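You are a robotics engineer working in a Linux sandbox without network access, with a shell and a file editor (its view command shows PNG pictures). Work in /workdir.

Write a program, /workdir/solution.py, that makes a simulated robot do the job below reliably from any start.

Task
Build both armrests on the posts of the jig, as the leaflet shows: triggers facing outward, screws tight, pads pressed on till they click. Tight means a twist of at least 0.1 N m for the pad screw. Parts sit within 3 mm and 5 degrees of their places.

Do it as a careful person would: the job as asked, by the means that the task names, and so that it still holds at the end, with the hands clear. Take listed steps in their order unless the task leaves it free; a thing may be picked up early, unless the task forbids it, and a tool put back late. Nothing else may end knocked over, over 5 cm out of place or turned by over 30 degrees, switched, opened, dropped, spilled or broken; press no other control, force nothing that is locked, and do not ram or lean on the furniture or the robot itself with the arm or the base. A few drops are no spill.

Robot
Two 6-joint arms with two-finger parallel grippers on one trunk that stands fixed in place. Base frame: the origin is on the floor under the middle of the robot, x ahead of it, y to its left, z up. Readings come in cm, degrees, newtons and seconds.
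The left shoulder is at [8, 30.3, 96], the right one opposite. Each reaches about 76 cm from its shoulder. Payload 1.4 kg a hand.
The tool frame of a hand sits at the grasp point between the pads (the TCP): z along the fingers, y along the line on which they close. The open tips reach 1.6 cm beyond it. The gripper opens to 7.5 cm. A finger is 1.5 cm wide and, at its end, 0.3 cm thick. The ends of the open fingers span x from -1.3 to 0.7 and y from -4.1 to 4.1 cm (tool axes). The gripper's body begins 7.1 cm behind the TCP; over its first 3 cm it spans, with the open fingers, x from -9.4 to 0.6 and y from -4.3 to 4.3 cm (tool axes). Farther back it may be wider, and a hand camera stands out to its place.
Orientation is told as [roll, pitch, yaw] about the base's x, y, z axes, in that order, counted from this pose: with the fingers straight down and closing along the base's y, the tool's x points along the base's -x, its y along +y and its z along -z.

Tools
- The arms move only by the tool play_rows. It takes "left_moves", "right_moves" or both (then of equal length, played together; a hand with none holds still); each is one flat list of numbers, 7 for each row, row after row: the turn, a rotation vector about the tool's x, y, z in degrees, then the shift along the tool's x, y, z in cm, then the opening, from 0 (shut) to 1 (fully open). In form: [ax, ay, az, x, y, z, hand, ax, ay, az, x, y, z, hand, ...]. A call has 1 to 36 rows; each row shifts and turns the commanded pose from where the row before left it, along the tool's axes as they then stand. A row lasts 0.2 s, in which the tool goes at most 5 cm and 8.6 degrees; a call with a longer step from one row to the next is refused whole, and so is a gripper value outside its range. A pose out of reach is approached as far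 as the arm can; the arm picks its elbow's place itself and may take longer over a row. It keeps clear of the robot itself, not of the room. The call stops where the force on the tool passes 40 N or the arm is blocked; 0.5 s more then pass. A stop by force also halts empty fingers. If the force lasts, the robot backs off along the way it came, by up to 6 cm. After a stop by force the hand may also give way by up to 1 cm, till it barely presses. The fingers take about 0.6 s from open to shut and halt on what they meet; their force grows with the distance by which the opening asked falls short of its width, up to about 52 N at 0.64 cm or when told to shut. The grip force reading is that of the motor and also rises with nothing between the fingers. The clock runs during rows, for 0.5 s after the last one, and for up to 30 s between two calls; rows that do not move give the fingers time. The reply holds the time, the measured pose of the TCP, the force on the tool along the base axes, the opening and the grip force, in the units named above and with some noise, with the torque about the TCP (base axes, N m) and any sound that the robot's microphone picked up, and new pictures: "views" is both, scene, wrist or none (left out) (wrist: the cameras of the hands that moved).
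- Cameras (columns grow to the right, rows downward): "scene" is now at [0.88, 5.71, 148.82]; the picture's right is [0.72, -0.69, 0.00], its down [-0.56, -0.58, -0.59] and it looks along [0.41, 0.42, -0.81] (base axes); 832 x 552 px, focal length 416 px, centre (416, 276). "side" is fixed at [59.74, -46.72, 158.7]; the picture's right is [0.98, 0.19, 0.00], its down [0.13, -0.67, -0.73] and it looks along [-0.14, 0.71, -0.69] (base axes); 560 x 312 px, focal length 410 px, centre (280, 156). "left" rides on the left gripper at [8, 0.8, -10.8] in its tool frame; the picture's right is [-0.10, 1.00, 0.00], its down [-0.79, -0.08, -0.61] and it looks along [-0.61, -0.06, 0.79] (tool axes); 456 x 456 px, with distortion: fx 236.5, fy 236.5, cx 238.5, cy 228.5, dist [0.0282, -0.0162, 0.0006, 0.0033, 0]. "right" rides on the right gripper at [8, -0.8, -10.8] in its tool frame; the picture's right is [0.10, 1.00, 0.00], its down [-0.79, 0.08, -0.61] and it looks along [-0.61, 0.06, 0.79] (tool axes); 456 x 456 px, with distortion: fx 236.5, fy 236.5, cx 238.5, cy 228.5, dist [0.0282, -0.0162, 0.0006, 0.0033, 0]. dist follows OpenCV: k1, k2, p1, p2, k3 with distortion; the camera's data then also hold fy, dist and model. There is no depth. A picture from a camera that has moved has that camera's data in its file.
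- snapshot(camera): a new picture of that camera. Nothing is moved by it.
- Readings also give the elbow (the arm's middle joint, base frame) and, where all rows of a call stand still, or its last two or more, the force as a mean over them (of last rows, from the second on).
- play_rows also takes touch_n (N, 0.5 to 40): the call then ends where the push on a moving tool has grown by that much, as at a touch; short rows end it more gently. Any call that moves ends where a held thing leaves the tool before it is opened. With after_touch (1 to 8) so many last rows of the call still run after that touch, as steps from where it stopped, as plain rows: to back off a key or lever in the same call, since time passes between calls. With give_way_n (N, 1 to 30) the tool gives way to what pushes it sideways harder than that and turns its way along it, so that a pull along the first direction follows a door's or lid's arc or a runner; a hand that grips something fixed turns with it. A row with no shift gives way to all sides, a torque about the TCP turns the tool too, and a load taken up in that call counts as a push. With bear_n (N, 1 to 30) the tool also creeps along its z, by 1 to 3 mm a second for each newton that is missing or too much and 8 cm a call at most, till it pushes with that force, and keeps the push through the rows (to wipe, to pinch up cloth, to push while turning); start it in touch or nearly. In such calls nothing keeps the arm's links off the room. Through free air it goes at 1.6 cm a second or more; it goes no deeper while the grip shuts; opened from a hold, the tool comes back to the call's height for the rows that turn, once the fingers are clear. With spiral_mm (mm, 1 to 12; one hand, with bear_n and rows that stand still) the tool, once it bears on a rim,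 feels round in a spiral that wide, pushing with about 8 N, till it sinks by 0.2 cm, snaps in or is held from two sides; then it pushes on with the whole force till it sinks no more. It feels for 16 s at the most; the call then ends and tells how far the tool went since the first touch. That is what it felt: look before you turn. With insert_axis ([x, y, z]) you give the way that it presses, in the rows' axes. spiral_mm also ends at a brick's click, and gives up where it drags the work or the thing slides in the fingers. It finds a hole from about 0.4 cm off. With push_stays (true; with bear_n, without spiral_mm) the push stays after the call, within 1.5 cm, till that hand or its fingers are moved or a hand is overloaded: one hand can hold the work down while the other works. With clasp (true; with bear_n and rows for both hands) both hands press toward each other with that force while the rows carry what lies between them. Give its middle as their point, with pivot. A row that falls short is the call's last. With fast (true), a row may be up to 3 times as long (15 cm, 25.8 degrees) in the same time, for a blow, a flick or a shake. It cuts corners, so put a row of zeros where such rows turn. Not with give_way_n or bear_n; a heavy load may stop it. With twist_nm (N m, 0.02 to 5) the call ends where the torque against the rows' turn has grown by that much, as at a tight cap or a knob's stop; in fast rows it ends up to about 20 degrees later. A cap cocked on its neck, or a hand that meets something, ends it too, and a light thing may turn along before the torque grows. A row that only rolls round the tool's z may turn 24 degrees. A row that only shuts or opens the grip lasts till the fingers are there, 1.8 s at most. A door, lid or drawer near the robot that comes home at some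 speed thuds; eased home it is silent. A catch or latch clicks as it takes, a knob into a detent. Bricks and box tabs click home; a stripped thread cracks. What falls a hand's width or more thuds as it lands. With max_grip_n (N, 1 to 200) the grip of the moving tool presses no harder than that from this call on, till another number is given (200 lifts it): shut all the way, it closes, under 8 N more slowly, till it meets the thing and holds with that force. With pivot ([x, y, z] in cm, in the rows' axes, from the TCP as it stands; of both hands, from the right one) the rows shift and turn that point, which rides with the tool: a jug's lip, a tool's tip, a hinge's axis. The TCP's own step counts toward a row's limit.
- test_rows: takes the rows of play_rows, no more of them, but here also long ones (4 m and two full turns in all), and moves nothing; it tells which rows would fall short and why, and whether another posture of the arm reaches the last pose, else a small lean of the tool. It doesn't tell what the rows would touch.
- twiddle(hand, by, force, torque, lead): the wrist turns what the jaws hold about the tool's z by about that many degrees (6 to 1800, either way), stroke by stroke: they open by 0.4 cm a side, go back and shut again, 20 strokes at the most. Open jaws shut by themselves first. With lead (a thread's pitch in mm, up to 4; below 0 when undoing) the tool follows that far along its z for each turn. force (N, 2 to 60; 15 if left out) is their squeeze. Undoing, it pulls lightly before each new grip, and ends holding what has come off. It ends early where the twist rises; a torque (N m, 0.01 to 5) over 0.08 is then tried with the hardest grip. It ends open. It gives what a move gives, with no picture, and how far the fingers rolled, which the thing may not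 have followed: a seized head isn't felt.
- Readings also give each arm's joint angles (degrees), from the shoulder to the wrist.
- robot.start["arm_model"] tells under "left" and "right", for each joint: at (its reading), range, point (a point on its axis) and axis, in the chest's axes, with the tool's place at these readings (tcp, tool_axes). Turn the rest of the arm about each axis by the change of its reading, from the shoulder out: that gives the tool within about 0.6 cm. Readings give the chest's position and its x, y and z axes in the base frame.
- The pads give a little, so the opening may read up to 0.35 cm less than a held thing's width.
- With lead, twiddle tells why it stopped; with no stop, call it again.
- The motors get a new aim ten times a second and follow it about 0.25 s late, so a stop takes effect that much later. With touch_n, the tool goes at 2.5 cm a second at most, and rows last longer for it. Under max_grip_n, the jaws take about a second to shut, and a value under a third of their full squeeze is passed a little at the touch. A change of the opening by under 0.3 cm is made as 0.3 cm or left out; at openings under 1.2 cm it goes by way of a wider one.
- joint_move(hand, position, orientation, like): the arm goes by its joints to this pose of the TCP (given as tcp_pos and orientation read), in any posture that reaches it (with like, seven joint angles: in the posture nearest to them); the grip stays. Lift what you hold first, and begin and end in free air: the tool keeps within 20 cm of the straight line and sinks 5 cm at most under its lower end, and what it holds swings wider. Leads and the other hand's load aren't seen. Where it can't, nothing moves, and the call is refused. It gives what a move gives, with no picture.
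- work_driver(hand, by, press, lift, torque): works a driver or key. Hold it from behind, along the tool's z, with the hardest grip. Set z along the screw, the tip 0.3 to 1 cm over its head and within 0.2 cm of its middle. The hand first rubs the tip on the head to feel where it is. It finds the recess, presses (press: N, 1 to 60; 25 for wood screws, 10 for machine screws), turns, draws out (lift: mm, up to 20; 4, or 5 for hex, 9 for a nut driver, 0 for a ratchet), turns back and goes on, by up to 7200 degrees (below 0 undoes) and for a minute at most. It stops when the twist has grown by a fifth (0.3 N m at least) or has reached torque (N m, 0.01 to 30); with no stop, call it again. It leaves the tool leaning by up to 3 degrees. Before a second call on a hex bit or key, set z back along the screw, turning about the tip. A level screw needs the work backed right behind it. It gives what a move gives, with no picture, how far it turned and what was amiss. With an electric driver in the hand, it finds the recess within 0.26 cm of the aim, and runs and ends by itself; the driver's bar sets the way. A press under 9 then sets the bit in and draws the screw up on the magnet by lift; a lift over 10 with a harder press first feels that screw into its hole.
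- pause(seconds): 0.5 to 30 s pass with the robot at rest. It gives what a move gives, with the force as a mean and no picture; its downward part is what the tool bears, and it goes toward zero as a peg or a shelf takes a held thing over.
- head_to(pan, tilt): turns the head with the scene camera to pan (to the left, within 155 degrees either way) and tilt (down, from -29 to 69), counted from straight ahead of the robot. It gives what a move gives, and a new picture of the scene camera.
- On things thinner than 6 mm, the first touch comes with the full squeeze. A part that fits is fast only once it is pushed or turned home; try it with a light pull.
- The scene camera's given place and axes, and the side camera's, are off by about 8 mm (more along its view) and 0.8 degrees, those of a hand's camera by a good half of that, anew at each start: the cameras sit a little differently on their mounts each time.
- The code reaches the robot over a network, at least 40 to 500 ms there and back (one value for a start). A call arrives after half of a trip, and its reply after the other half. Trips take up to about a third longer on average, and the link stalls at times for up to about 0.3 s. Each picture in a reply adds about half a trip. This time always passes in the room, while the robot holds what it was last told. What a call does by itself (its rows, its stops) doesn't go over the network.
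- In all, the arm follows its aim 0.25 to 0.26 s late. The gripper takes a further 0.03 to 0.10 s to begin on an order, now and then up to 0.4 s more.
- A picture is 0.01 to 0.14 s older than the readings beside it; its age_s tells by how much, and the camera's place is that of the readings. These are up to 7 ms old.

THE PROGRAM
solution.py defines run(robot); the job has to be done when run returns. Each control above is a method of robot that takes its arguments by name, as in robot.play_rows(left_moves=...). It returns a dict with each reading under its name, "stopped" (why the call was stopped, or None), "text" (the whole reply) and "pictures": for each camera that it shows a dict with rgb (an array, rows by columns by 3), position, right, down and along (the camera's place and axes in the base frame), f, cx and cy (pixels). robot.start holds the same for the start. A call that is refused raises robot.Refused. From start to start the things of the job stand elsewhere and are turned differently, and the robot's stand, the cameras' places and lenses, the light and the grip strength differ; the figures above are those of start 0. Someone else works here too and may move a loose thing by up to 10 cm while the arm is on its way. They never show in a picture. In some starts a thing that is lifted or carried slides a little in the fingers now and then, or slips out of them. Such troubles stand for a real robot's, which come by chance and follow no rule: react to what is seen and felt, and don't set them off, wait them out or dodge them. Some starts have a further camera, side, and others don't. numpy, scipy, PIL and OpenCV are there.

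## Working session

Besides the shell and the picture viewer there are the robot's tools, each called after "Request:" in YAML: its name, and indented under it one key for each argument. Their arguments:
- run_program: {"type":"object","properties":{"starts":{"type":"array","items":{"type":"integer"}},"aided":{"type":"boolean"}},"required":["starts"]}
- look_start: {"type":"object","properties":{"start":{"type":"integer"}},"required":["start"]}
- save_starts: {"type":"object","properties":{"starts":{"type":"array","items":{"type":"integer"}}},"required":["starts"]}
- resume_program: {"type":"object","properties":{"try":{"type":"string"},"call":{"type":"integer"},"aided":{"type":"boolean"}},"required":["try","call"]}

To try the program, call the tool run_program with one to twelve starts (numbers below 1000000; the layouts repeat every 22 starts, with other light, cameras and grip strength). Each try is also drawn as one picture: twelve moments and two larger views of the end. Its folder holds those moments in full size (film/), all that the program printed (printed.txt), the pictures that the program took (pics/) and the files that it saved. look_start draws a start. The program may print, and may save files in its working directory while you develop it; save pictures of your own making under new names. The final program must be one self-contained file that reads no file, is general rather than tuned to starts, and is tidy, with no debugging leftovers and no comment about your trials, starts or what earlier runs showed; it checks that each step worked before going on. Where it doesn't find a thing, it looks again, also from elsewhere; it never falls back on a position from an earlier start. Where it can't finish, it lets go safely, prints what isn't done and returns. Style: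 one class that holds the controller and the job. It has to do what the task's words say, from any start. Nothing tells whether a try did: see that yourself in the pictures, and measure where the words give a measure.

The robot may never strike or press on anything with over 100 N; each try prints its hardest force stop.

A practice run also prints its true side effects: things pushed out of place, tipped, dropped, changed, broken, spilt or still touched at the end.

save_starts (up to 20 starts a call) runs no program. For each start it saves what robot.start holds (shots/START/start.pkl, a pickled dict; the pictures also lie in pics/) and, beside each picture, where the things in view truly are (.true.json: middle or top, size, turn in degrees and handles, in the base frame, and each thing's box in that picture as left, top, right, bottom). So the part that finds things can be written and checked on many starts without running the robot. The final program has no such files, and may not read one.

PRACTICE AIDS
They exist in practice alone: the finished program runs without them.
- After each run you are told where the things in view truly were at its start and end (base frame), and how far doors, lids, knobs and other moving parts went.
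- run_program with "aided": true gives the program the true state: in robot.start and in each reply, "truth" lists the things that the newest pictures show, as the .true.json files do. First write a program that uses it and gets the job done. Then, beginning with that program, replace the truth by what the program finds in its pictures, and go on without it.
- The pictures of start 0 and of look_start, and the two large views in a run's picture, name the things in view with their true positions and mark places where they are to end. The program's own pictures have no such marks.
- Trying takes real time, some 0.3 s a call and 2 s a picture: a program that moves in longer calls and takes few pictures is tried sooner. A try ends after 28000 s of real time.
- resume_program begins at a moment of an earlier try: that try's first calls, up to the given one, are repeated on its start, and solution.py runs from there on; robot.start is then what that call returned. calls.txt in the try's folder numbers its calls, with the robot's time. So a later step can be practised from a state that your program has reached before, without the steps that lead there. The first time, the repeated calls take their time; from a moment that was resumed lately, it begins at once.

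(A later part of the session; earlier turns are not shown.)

```bash
cd /workdir && ./nt.sh 045 'settle|^[0-9]+ measured' 200 | sed "s/'//g;s/, /,/g"; python3 ov.py 044 2 629; cp v/a.png v/b.png
```

```text
635 hover [-0.31 0.05 1.45] [-0.20 0.08 -0.33]
639 hover [0.15 -0.08 1.19] [-0.03 0.32 0.15]
642 hover [0.01 -0.04 1.18] [0.05 1.18 -0.10]
643   probe 0.28 0.25 0 0.28 1.09
645 pad [0.03 0.04 0.94] [0.25 1.22 0.02] [0.9,-0.1,-2.5]
646 T [(m pad,[55.6,9.0,88.4],-91.0,0,[87.0,89.8])]
650 hover [-0.11 -0.01 0.97] [-0.00 0.62 -0.41]
654 hover [-0.14 -0.04 0.95] [0.17 0.68 -0.40]
658 hover [-0.11 -0.06 0.96] [0.24 0.79 -0.32]
661 hover [-0.05 -0.02 0.98] [0.18 0.72 0.21]
662   probe 0.58 0.00 0 0.02 1.09
663   probe 0.58 0.00 0 -0.00 1.35
664   probe 0.58 0.08 0 -0.00 1.40
665   probe 0.58 0.09 0 0.02 1.40
666   probe 0.58 0.04 0 0.50 1.40
667   probe 0.58 0.10 0 0.55 1.40
668   probe 0.58 0.12 0 0.86 1.40
670 pad [-0.09 -0.05 0.96] [0.56 0.99 0.17] [-5.9,1.4,5.3]
671 T [(m pad,[55.8,8.9,88.4],-90.0,2,[86.9,89.9])]
671 CHECKPOINT padrest t=1422 real=136
673 bear 3 [-0.08 -0.03 0.91] [-4.9,2.5,6.3] [-0.14 0.55 0.78 0.68 -0.24 0.17]
675 bear 6 [-0.08 0.03 0.84] [-5.8,2.2,9.3] [-0.11 1.61 1.46 2.08 -0.59 0.17]
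676 T [(m pad,[55.8,8.9,88.4],-90.0,2,[86.9,89.9])]
678 bear 9 [-0.08 0.03 0.77] [-5.7,2.6,11.1] [-0.15 2.49 2.50 3.29 -0.98 0.17]
680 bear 12 [-0.08 0.09 0.68] [-1.6,-0.6,16.8] [-0.15 3.56 3.13 4.78 -1.30 0.21]
681 T [(m pad,[55.8,8.8,88.4],-90.0,2,[86.9,89.9])]
683 bear 15 [-0.07 0.17 0.60] [-3.4,1.5,18.4] [-0.18 4.64 3.82 6.14 -1.65 0.18]
685 bear 18 [-0.07 0.28 0.43] [-5.6,3.0,21.2] [-0.15 5.50 4.72 7.28 -1.95 0.05]
686 T [(m pad,[55.8,8.9,88.4],-90.0,1,[86.9,89.8])]
688 bear 21 [0.02 0.49 0.13] [-3.1,1.1,23.3] [-0.14 6.57 5.01 8.74 -2.34 0.09]
690 bear 24 [0.04 0.61 -0.42] [-3.6,2.1,25.8] [-0.12 7.01 5.87 10 -2.70 0.12]
691 T [(m pad,[55.8,8.9,88.4],-90.0,1,[86.9,89.8])]
692 !! stopped stopped in row 1 (left hand): the arm was blocked; the commanded pose is now the measured one []
693 bear 27 [-0.09 -0.02 0.91] [-0.7,-0.4,2.7] [-0.00 0.11 -0.04 -0.08 0.08 -0.04]
696 pad [-0.10 -0.09 0.93] [0.42 2.23 0.24]
697 T [(m pad,[55.8,8.9,88.4],-90.0,1,[86.9,89.8])]
697 END t=1446 real=199 cpu=13
```

View /workdir/v/b.png

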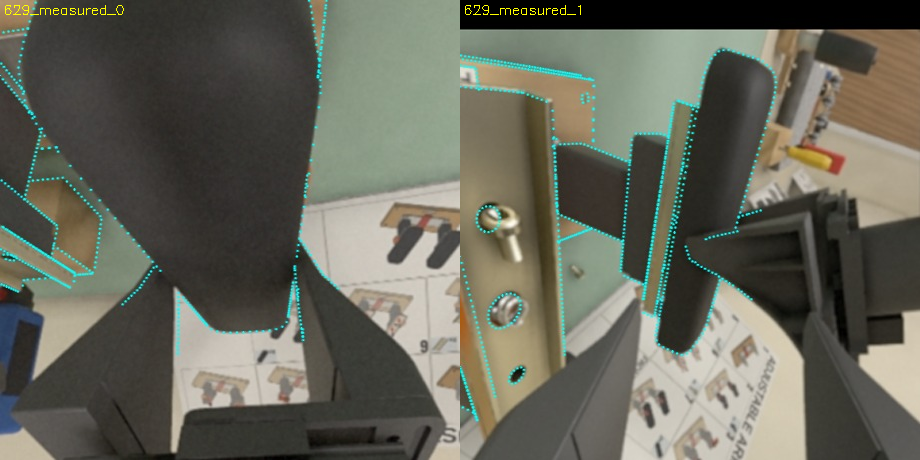

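```bash
cd /workdir && ls v | head -50 | tr '\n' ' '; python3 - <<'E'
import sys;sys.path.insert(0,'/workdir')
from off2 import *
L=pickle.load(open('/workdir/runs/041_start14/log.pkl','rb'))
L2=pickle.load(open('/workdir/runs/045_start14/log.pkl','rb'))
L3=pickle.load(open('/workdir/runs/044_start14/log.pkl','rb'))
def pic(L,i): 
    return cv2.resize(list(L[i][2]['pictures'].values())[0]['rgb'][...,::-1],None,fx=2,fy=2,interpolation=cv2.INTER_CUBIC)
ims=[pic(L,519),pic(L2,645)]
tile([(255*(i/255.)**.7).astype(np.uint8) for i in ims],2)
E
cp v/a.png v/b.png
```

```text
a.png b.png 
```

View /workdir/v/b.png

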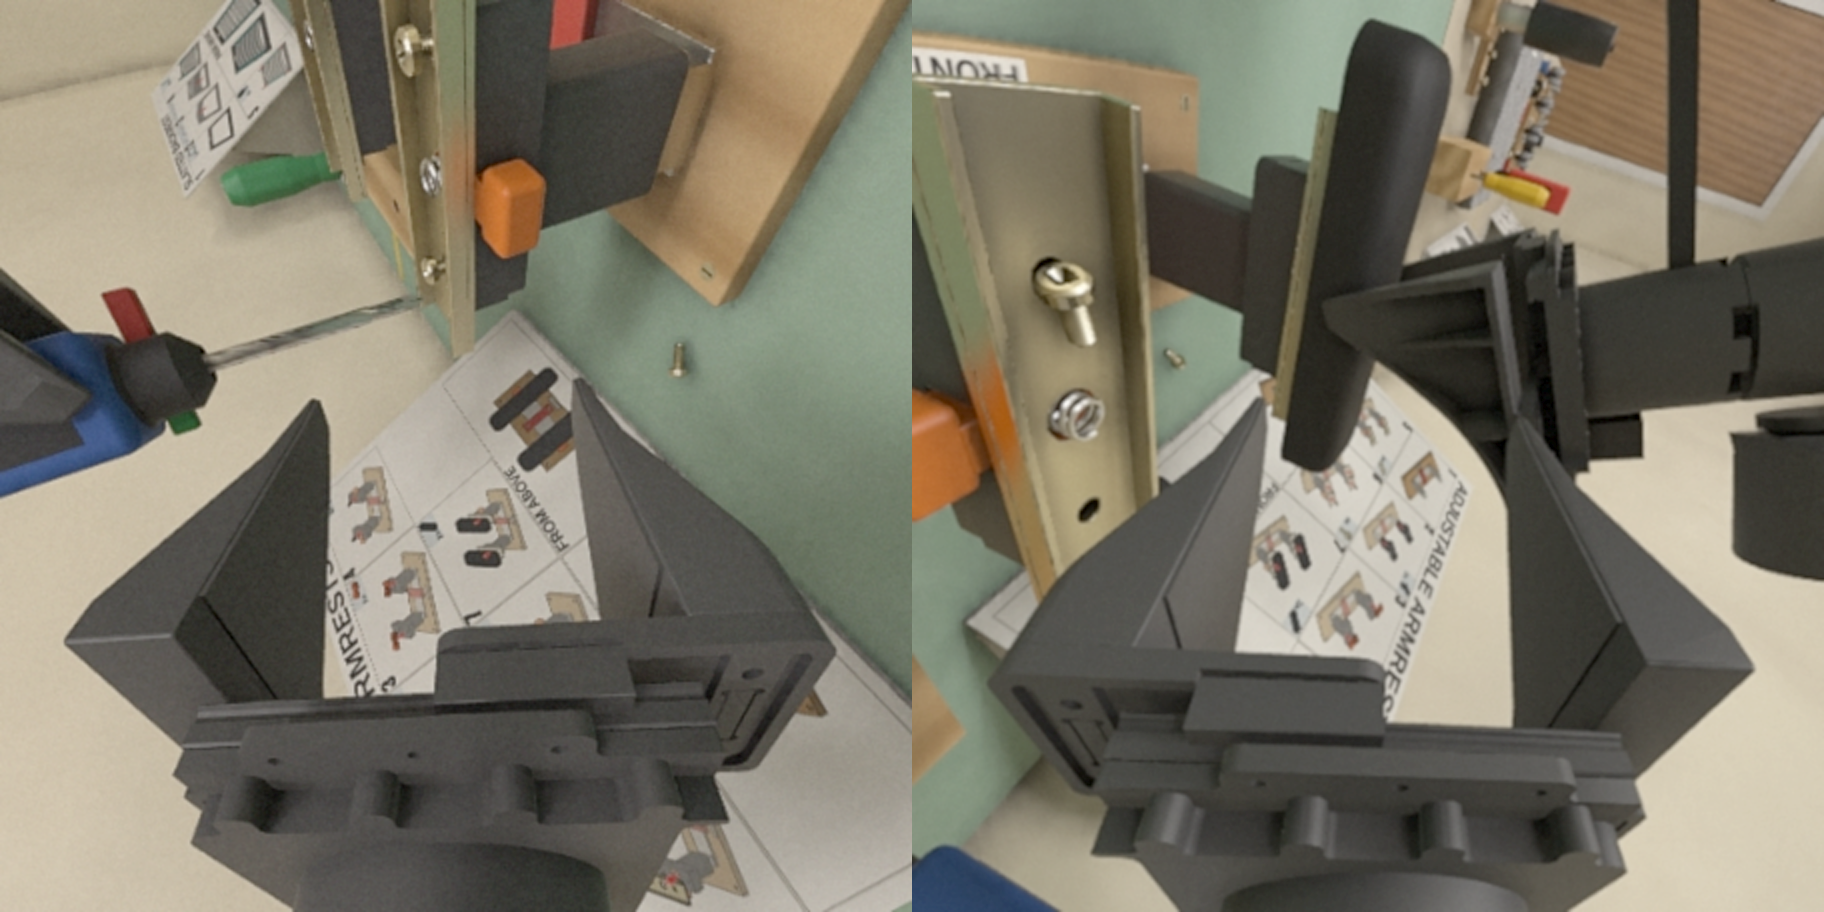

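```bash
cd /workdir && cat > x10.py <<'E'
from devb import *
def run(robot):
    D=Dev(robot,'/workdir/runs/044_start14/state_padhover.pkl')
    try:
        arm=D.arms['left'];ob=D.other(arm);pad=arm.held;D.line(arm,shift(z=4)@D.tool(arm));D.park(ob)
        r=D.random.uniform;n=4000
        Q=np.c_[r(0,60,n),r(-10,40,n),r(60,130,n),r(-60,30,n),r(60,150,n),r(-100,100,n)]
        P=forward(arm,Q)@arm.grip;down=-P[:,:3,2]
        ok=(down[:,1]<-.75)&(abs(down[:,2])<.45)&(P[:,2,3]>100)&(P[:,2,3]<112)&(abs(P[:,1,3]-5)<10)&(P[:,0,3]>30)&(P[:,0,3]<50)
        Q=Q[ok];Q=Q[D.clearance(arm,Q)>3];D.note(len(Q));D.travel(arm,Q[0])
        c=pad.pose[:3,3];q,rays=D.viewpoints(ob,c,17,26,clear=False,count=20000);rays=unit(rays)@pad.pose[:3,:3];D.note(len(q))
        for want in ([0,0,-1],[0,.6,-.8],[.6,0,-.8],[0,-.6,-.8],[-.6,0,-.8]):
            k=np.argmax(rays@want);D.note(rays[k])
            try: D.go_and_look(ob,q[k])
            except Trouble as e: D.note(e)
        D.checkpoint('under')
    except Exception: D.note(traceback.format_exc()[-500:]);D.checkpoint('fail')
    finally: D.save()
E
```

```text
(no output)
```

Request:
resume_program:
  try: "044_start14"
  call: 629
  aided: true

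```text
start 14: the program ran to its end; ended at 1400 s after 8 calls; force stops 0; side effects: ar pad0 is still touched; picture: runs/046_start14/film.png
truly, at the start (base frame, cm): arm column middle [54.2, 31.7, 78.2], turned -125.0 degrees; height trigger middle [42.3, 20.0, 74.8], turned -30.0 degrees; trigger spring middle [31.6, 13.2, 74.9], turned 105.0 degrees; pad plate middle [57.7, 21.4, 74.5], turned -102.0 degrees; arm column middle [57.4, -16.2, 78.2], turned 69.0 degrees; height trigger middle [43.8, -16.8, 74.8], turned 89.0 degrees; trigger spring middle [41.7, -26.1, 74.9], turned -49.0 degrees; pad plate middle [54.7, -25.4, 74.5], turned -86.0 degrees; pad screw middle [66.5, 13.4, 74.4], turned -91.0 degrees; pad screw middle [43.6, 14.0, 74.4], turned 78.0 degrees; arm pad middle [55.8, 49.9, 75.4], turned -115.0 degrees; pad screw middle [38.6, -12.0, 74.4], turned -152.0 degrees; arm pad middle [40.0, -36.8, 75.4], turned 82.0 degrees; short gas lift middle [36.6, 76.5, 84.1], turned -90.0 degrees; edge strip middle [54.1, -44.0, 74.4], turned -90.0 degrees; back slat middle [55.6, -49.0, 75.4], turned 0.0 degrees
truly, at the end (base frame, cm): arm column middle [55.6, -5.0, 81.7], turned -91.0 degrees; height trigger middle [55.6, -6.4, 85.1], turned -90.0 degrees; trigger spring middle [55.5, -5.1, 85.8], turned 14.0 degrees; pad plate middle [55.5, 8.9, 86.4], turned -92.0 degrees; arm column middle [55.6, 9.0, 81.7], turned 89.0 degrees; height trigger middle [55.6, 10.3, 85.1], turned 90.0 degrees; trigger spring middle [55.5, 9.0, 85.8], turned 30.0 degrees; pad plate middle [55.7, -5.1, 86.4], turned -90.0 degrees; arm pad middle [48.3, 4.1, 102.2], turned -6.0 degrees; pad screw middle [52.0, 9.1, 85.7], turned 13.0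 degrees; arm pad middle [40.0, -36.8, 75.4], turned 82.0 degrees; electric cross screwdriver middle [69.9, -13.9, 89.9], turned -89.0 degrees; way bar (green end pushed in: it drives in; red: o middle [69.5, -13.8, 84.8], slid to 0.5 (shut -0.5, open 0.5); cross screwdriver middle [70.0, -22.3, 84.1], turned -90.0 degrees; leaflet middle [83.1, 18.0, 87.3], turned -82.0 degrees
truly, parts that move: way bar (green end pushed in: it drives in; red: o slides from -5 (shut) to 5 (open) mm: 5 at the start, 5 to 5 on the way, 5 at the end
```

```bash
cd /workdir && ./nt.sh 046 'settle|^[0-9]+ measured' 200 ; python3 - <<'E'
import sys;sys.path.insert(0,'/workdir')
from off2 import *
ims=[cv2.imread(f) for f in sorted(glob.glob('/workdir/runs/046_start14/pics/*right.png'))[-5:]]
tile([cv2.resize((255*(i/255.)**.5).astype(np.uint8)[:330],None,fx=1.3,fy=1.3,interpolation=cv2.INTER_CUBIC) for i in ims],3)
E
cp v/a.png v/b.png
```

```text
631 6
632 161
632 [0.01 0.27 -0.96]
633 [-0.01 0.61 -0.79]
634 [0.01 0.27 -0.96]
635 [-0.30 0.09 -0.95]
636 [-0.48 0.31 -0.82]
637 CHECKPOINT under t=1400 real=43
637 END t=1400 real=43 cpu=1
```

View /workdir/v/b.png

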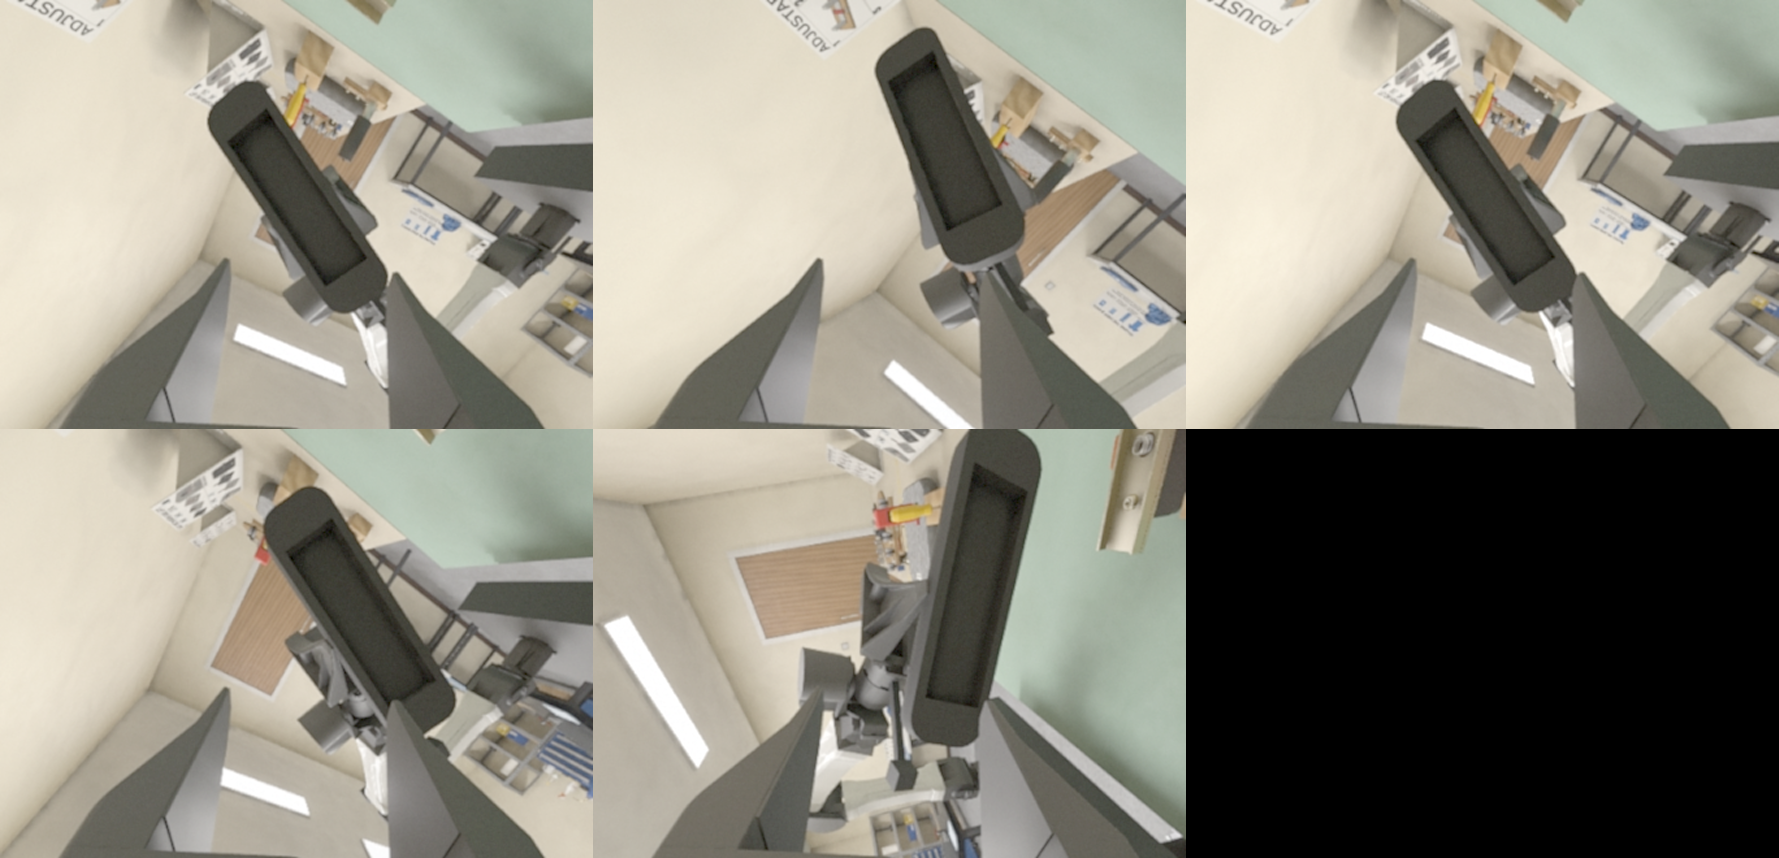

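```bash
cd /workdir && cat > t54.py <<'E'
from off2 import *
from shape2 import shape_fit
L=pickle.load(open('runs/046_start14/log.pkl','rb'));D=load('runs/046_start14/state_under.pkl');arm=D.arms['left'];ob=D.other(arm)
def make(p):
    a,b,c,bev,z1,px,py,dz=p
    top=prism(-a,a,-b,b,-1,z1,c,bev)
    return [piece(top[top[:,2]>1],prism(-a,a,-b,b,0,0,c)),piece(prism(-px,px,-py,py,0,0))]
p=[2.8,10,1.8,.62,2.75,2.1,7.1,1.1];MODELS['pad']=make(p)
G=[];VV=[]
for i in (633,634,636,637):
    restore(D,L,i,(i,));v=D.views(ob)[0];held=loosened('pad',D.tool(arm)@arm.grip,[1,1,1,3,3,3]);v.hand.sigma=None
    v.robot_parts=[b for b in v.robot_parts if v.hand in lineage(b)]
    v.image=(v.image*0+255*(np.clip(v.rgb,0,255)/255)**.5*1.0-40).astype(np.float32)
    search([(v,held)],[held],[held.parent],spread=.5);print(fmt(fit([(v,held)],[held],(4,3,2))));G.append(([(v,held)],[held]));VV.append((v,held))
L=pickle.load(open('runs/044_start14/log.pkl','rb'));D=load('runs/044_start14/state_padhover.pkl');arm=D.arms['left'];ob=D.other(arm)
for i in (629,):
    restore(D,L,i,(i-1,i));V=D.views(arm,ob);held=loosened('pad',arm.grip,GRIP_DOUBT,shift(.1,0,1.1),V[0].hand);G.append(([(v,held) for v in V],[held]+[t for t in D.things if t is not arm.held]));VV+=[(v,held) for v in V]
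p=shape_fit('pad',make,p,[.01,.01,.2,.2,.05,.1,.1,.1],G,iters=6)
tile([overlay(v,[h],box=around(v,world(h)[:3,3],130),sc=2.2,gam=.5) for v,h in VV],3)
E
python3 t54.py; cp v/a.png v/b.png
```

```text
[237 0.66]
[236 0.71]
[233 0.87]
[247 0.86]
pad 0 share 0.791 rms 0.553 [ 2.78 10.01  1.77  0.68  2.72  2.06  7.07  1.1 ]
pad 5 share 0.922 rms 0.357 [ 2.77 10.01  1.79  0.84  2.72  2.03  7.06  1.1 ]
   sd [0.01 0.01 0.03 0.04 0.03 0.01 0.01 0.1 ]
```

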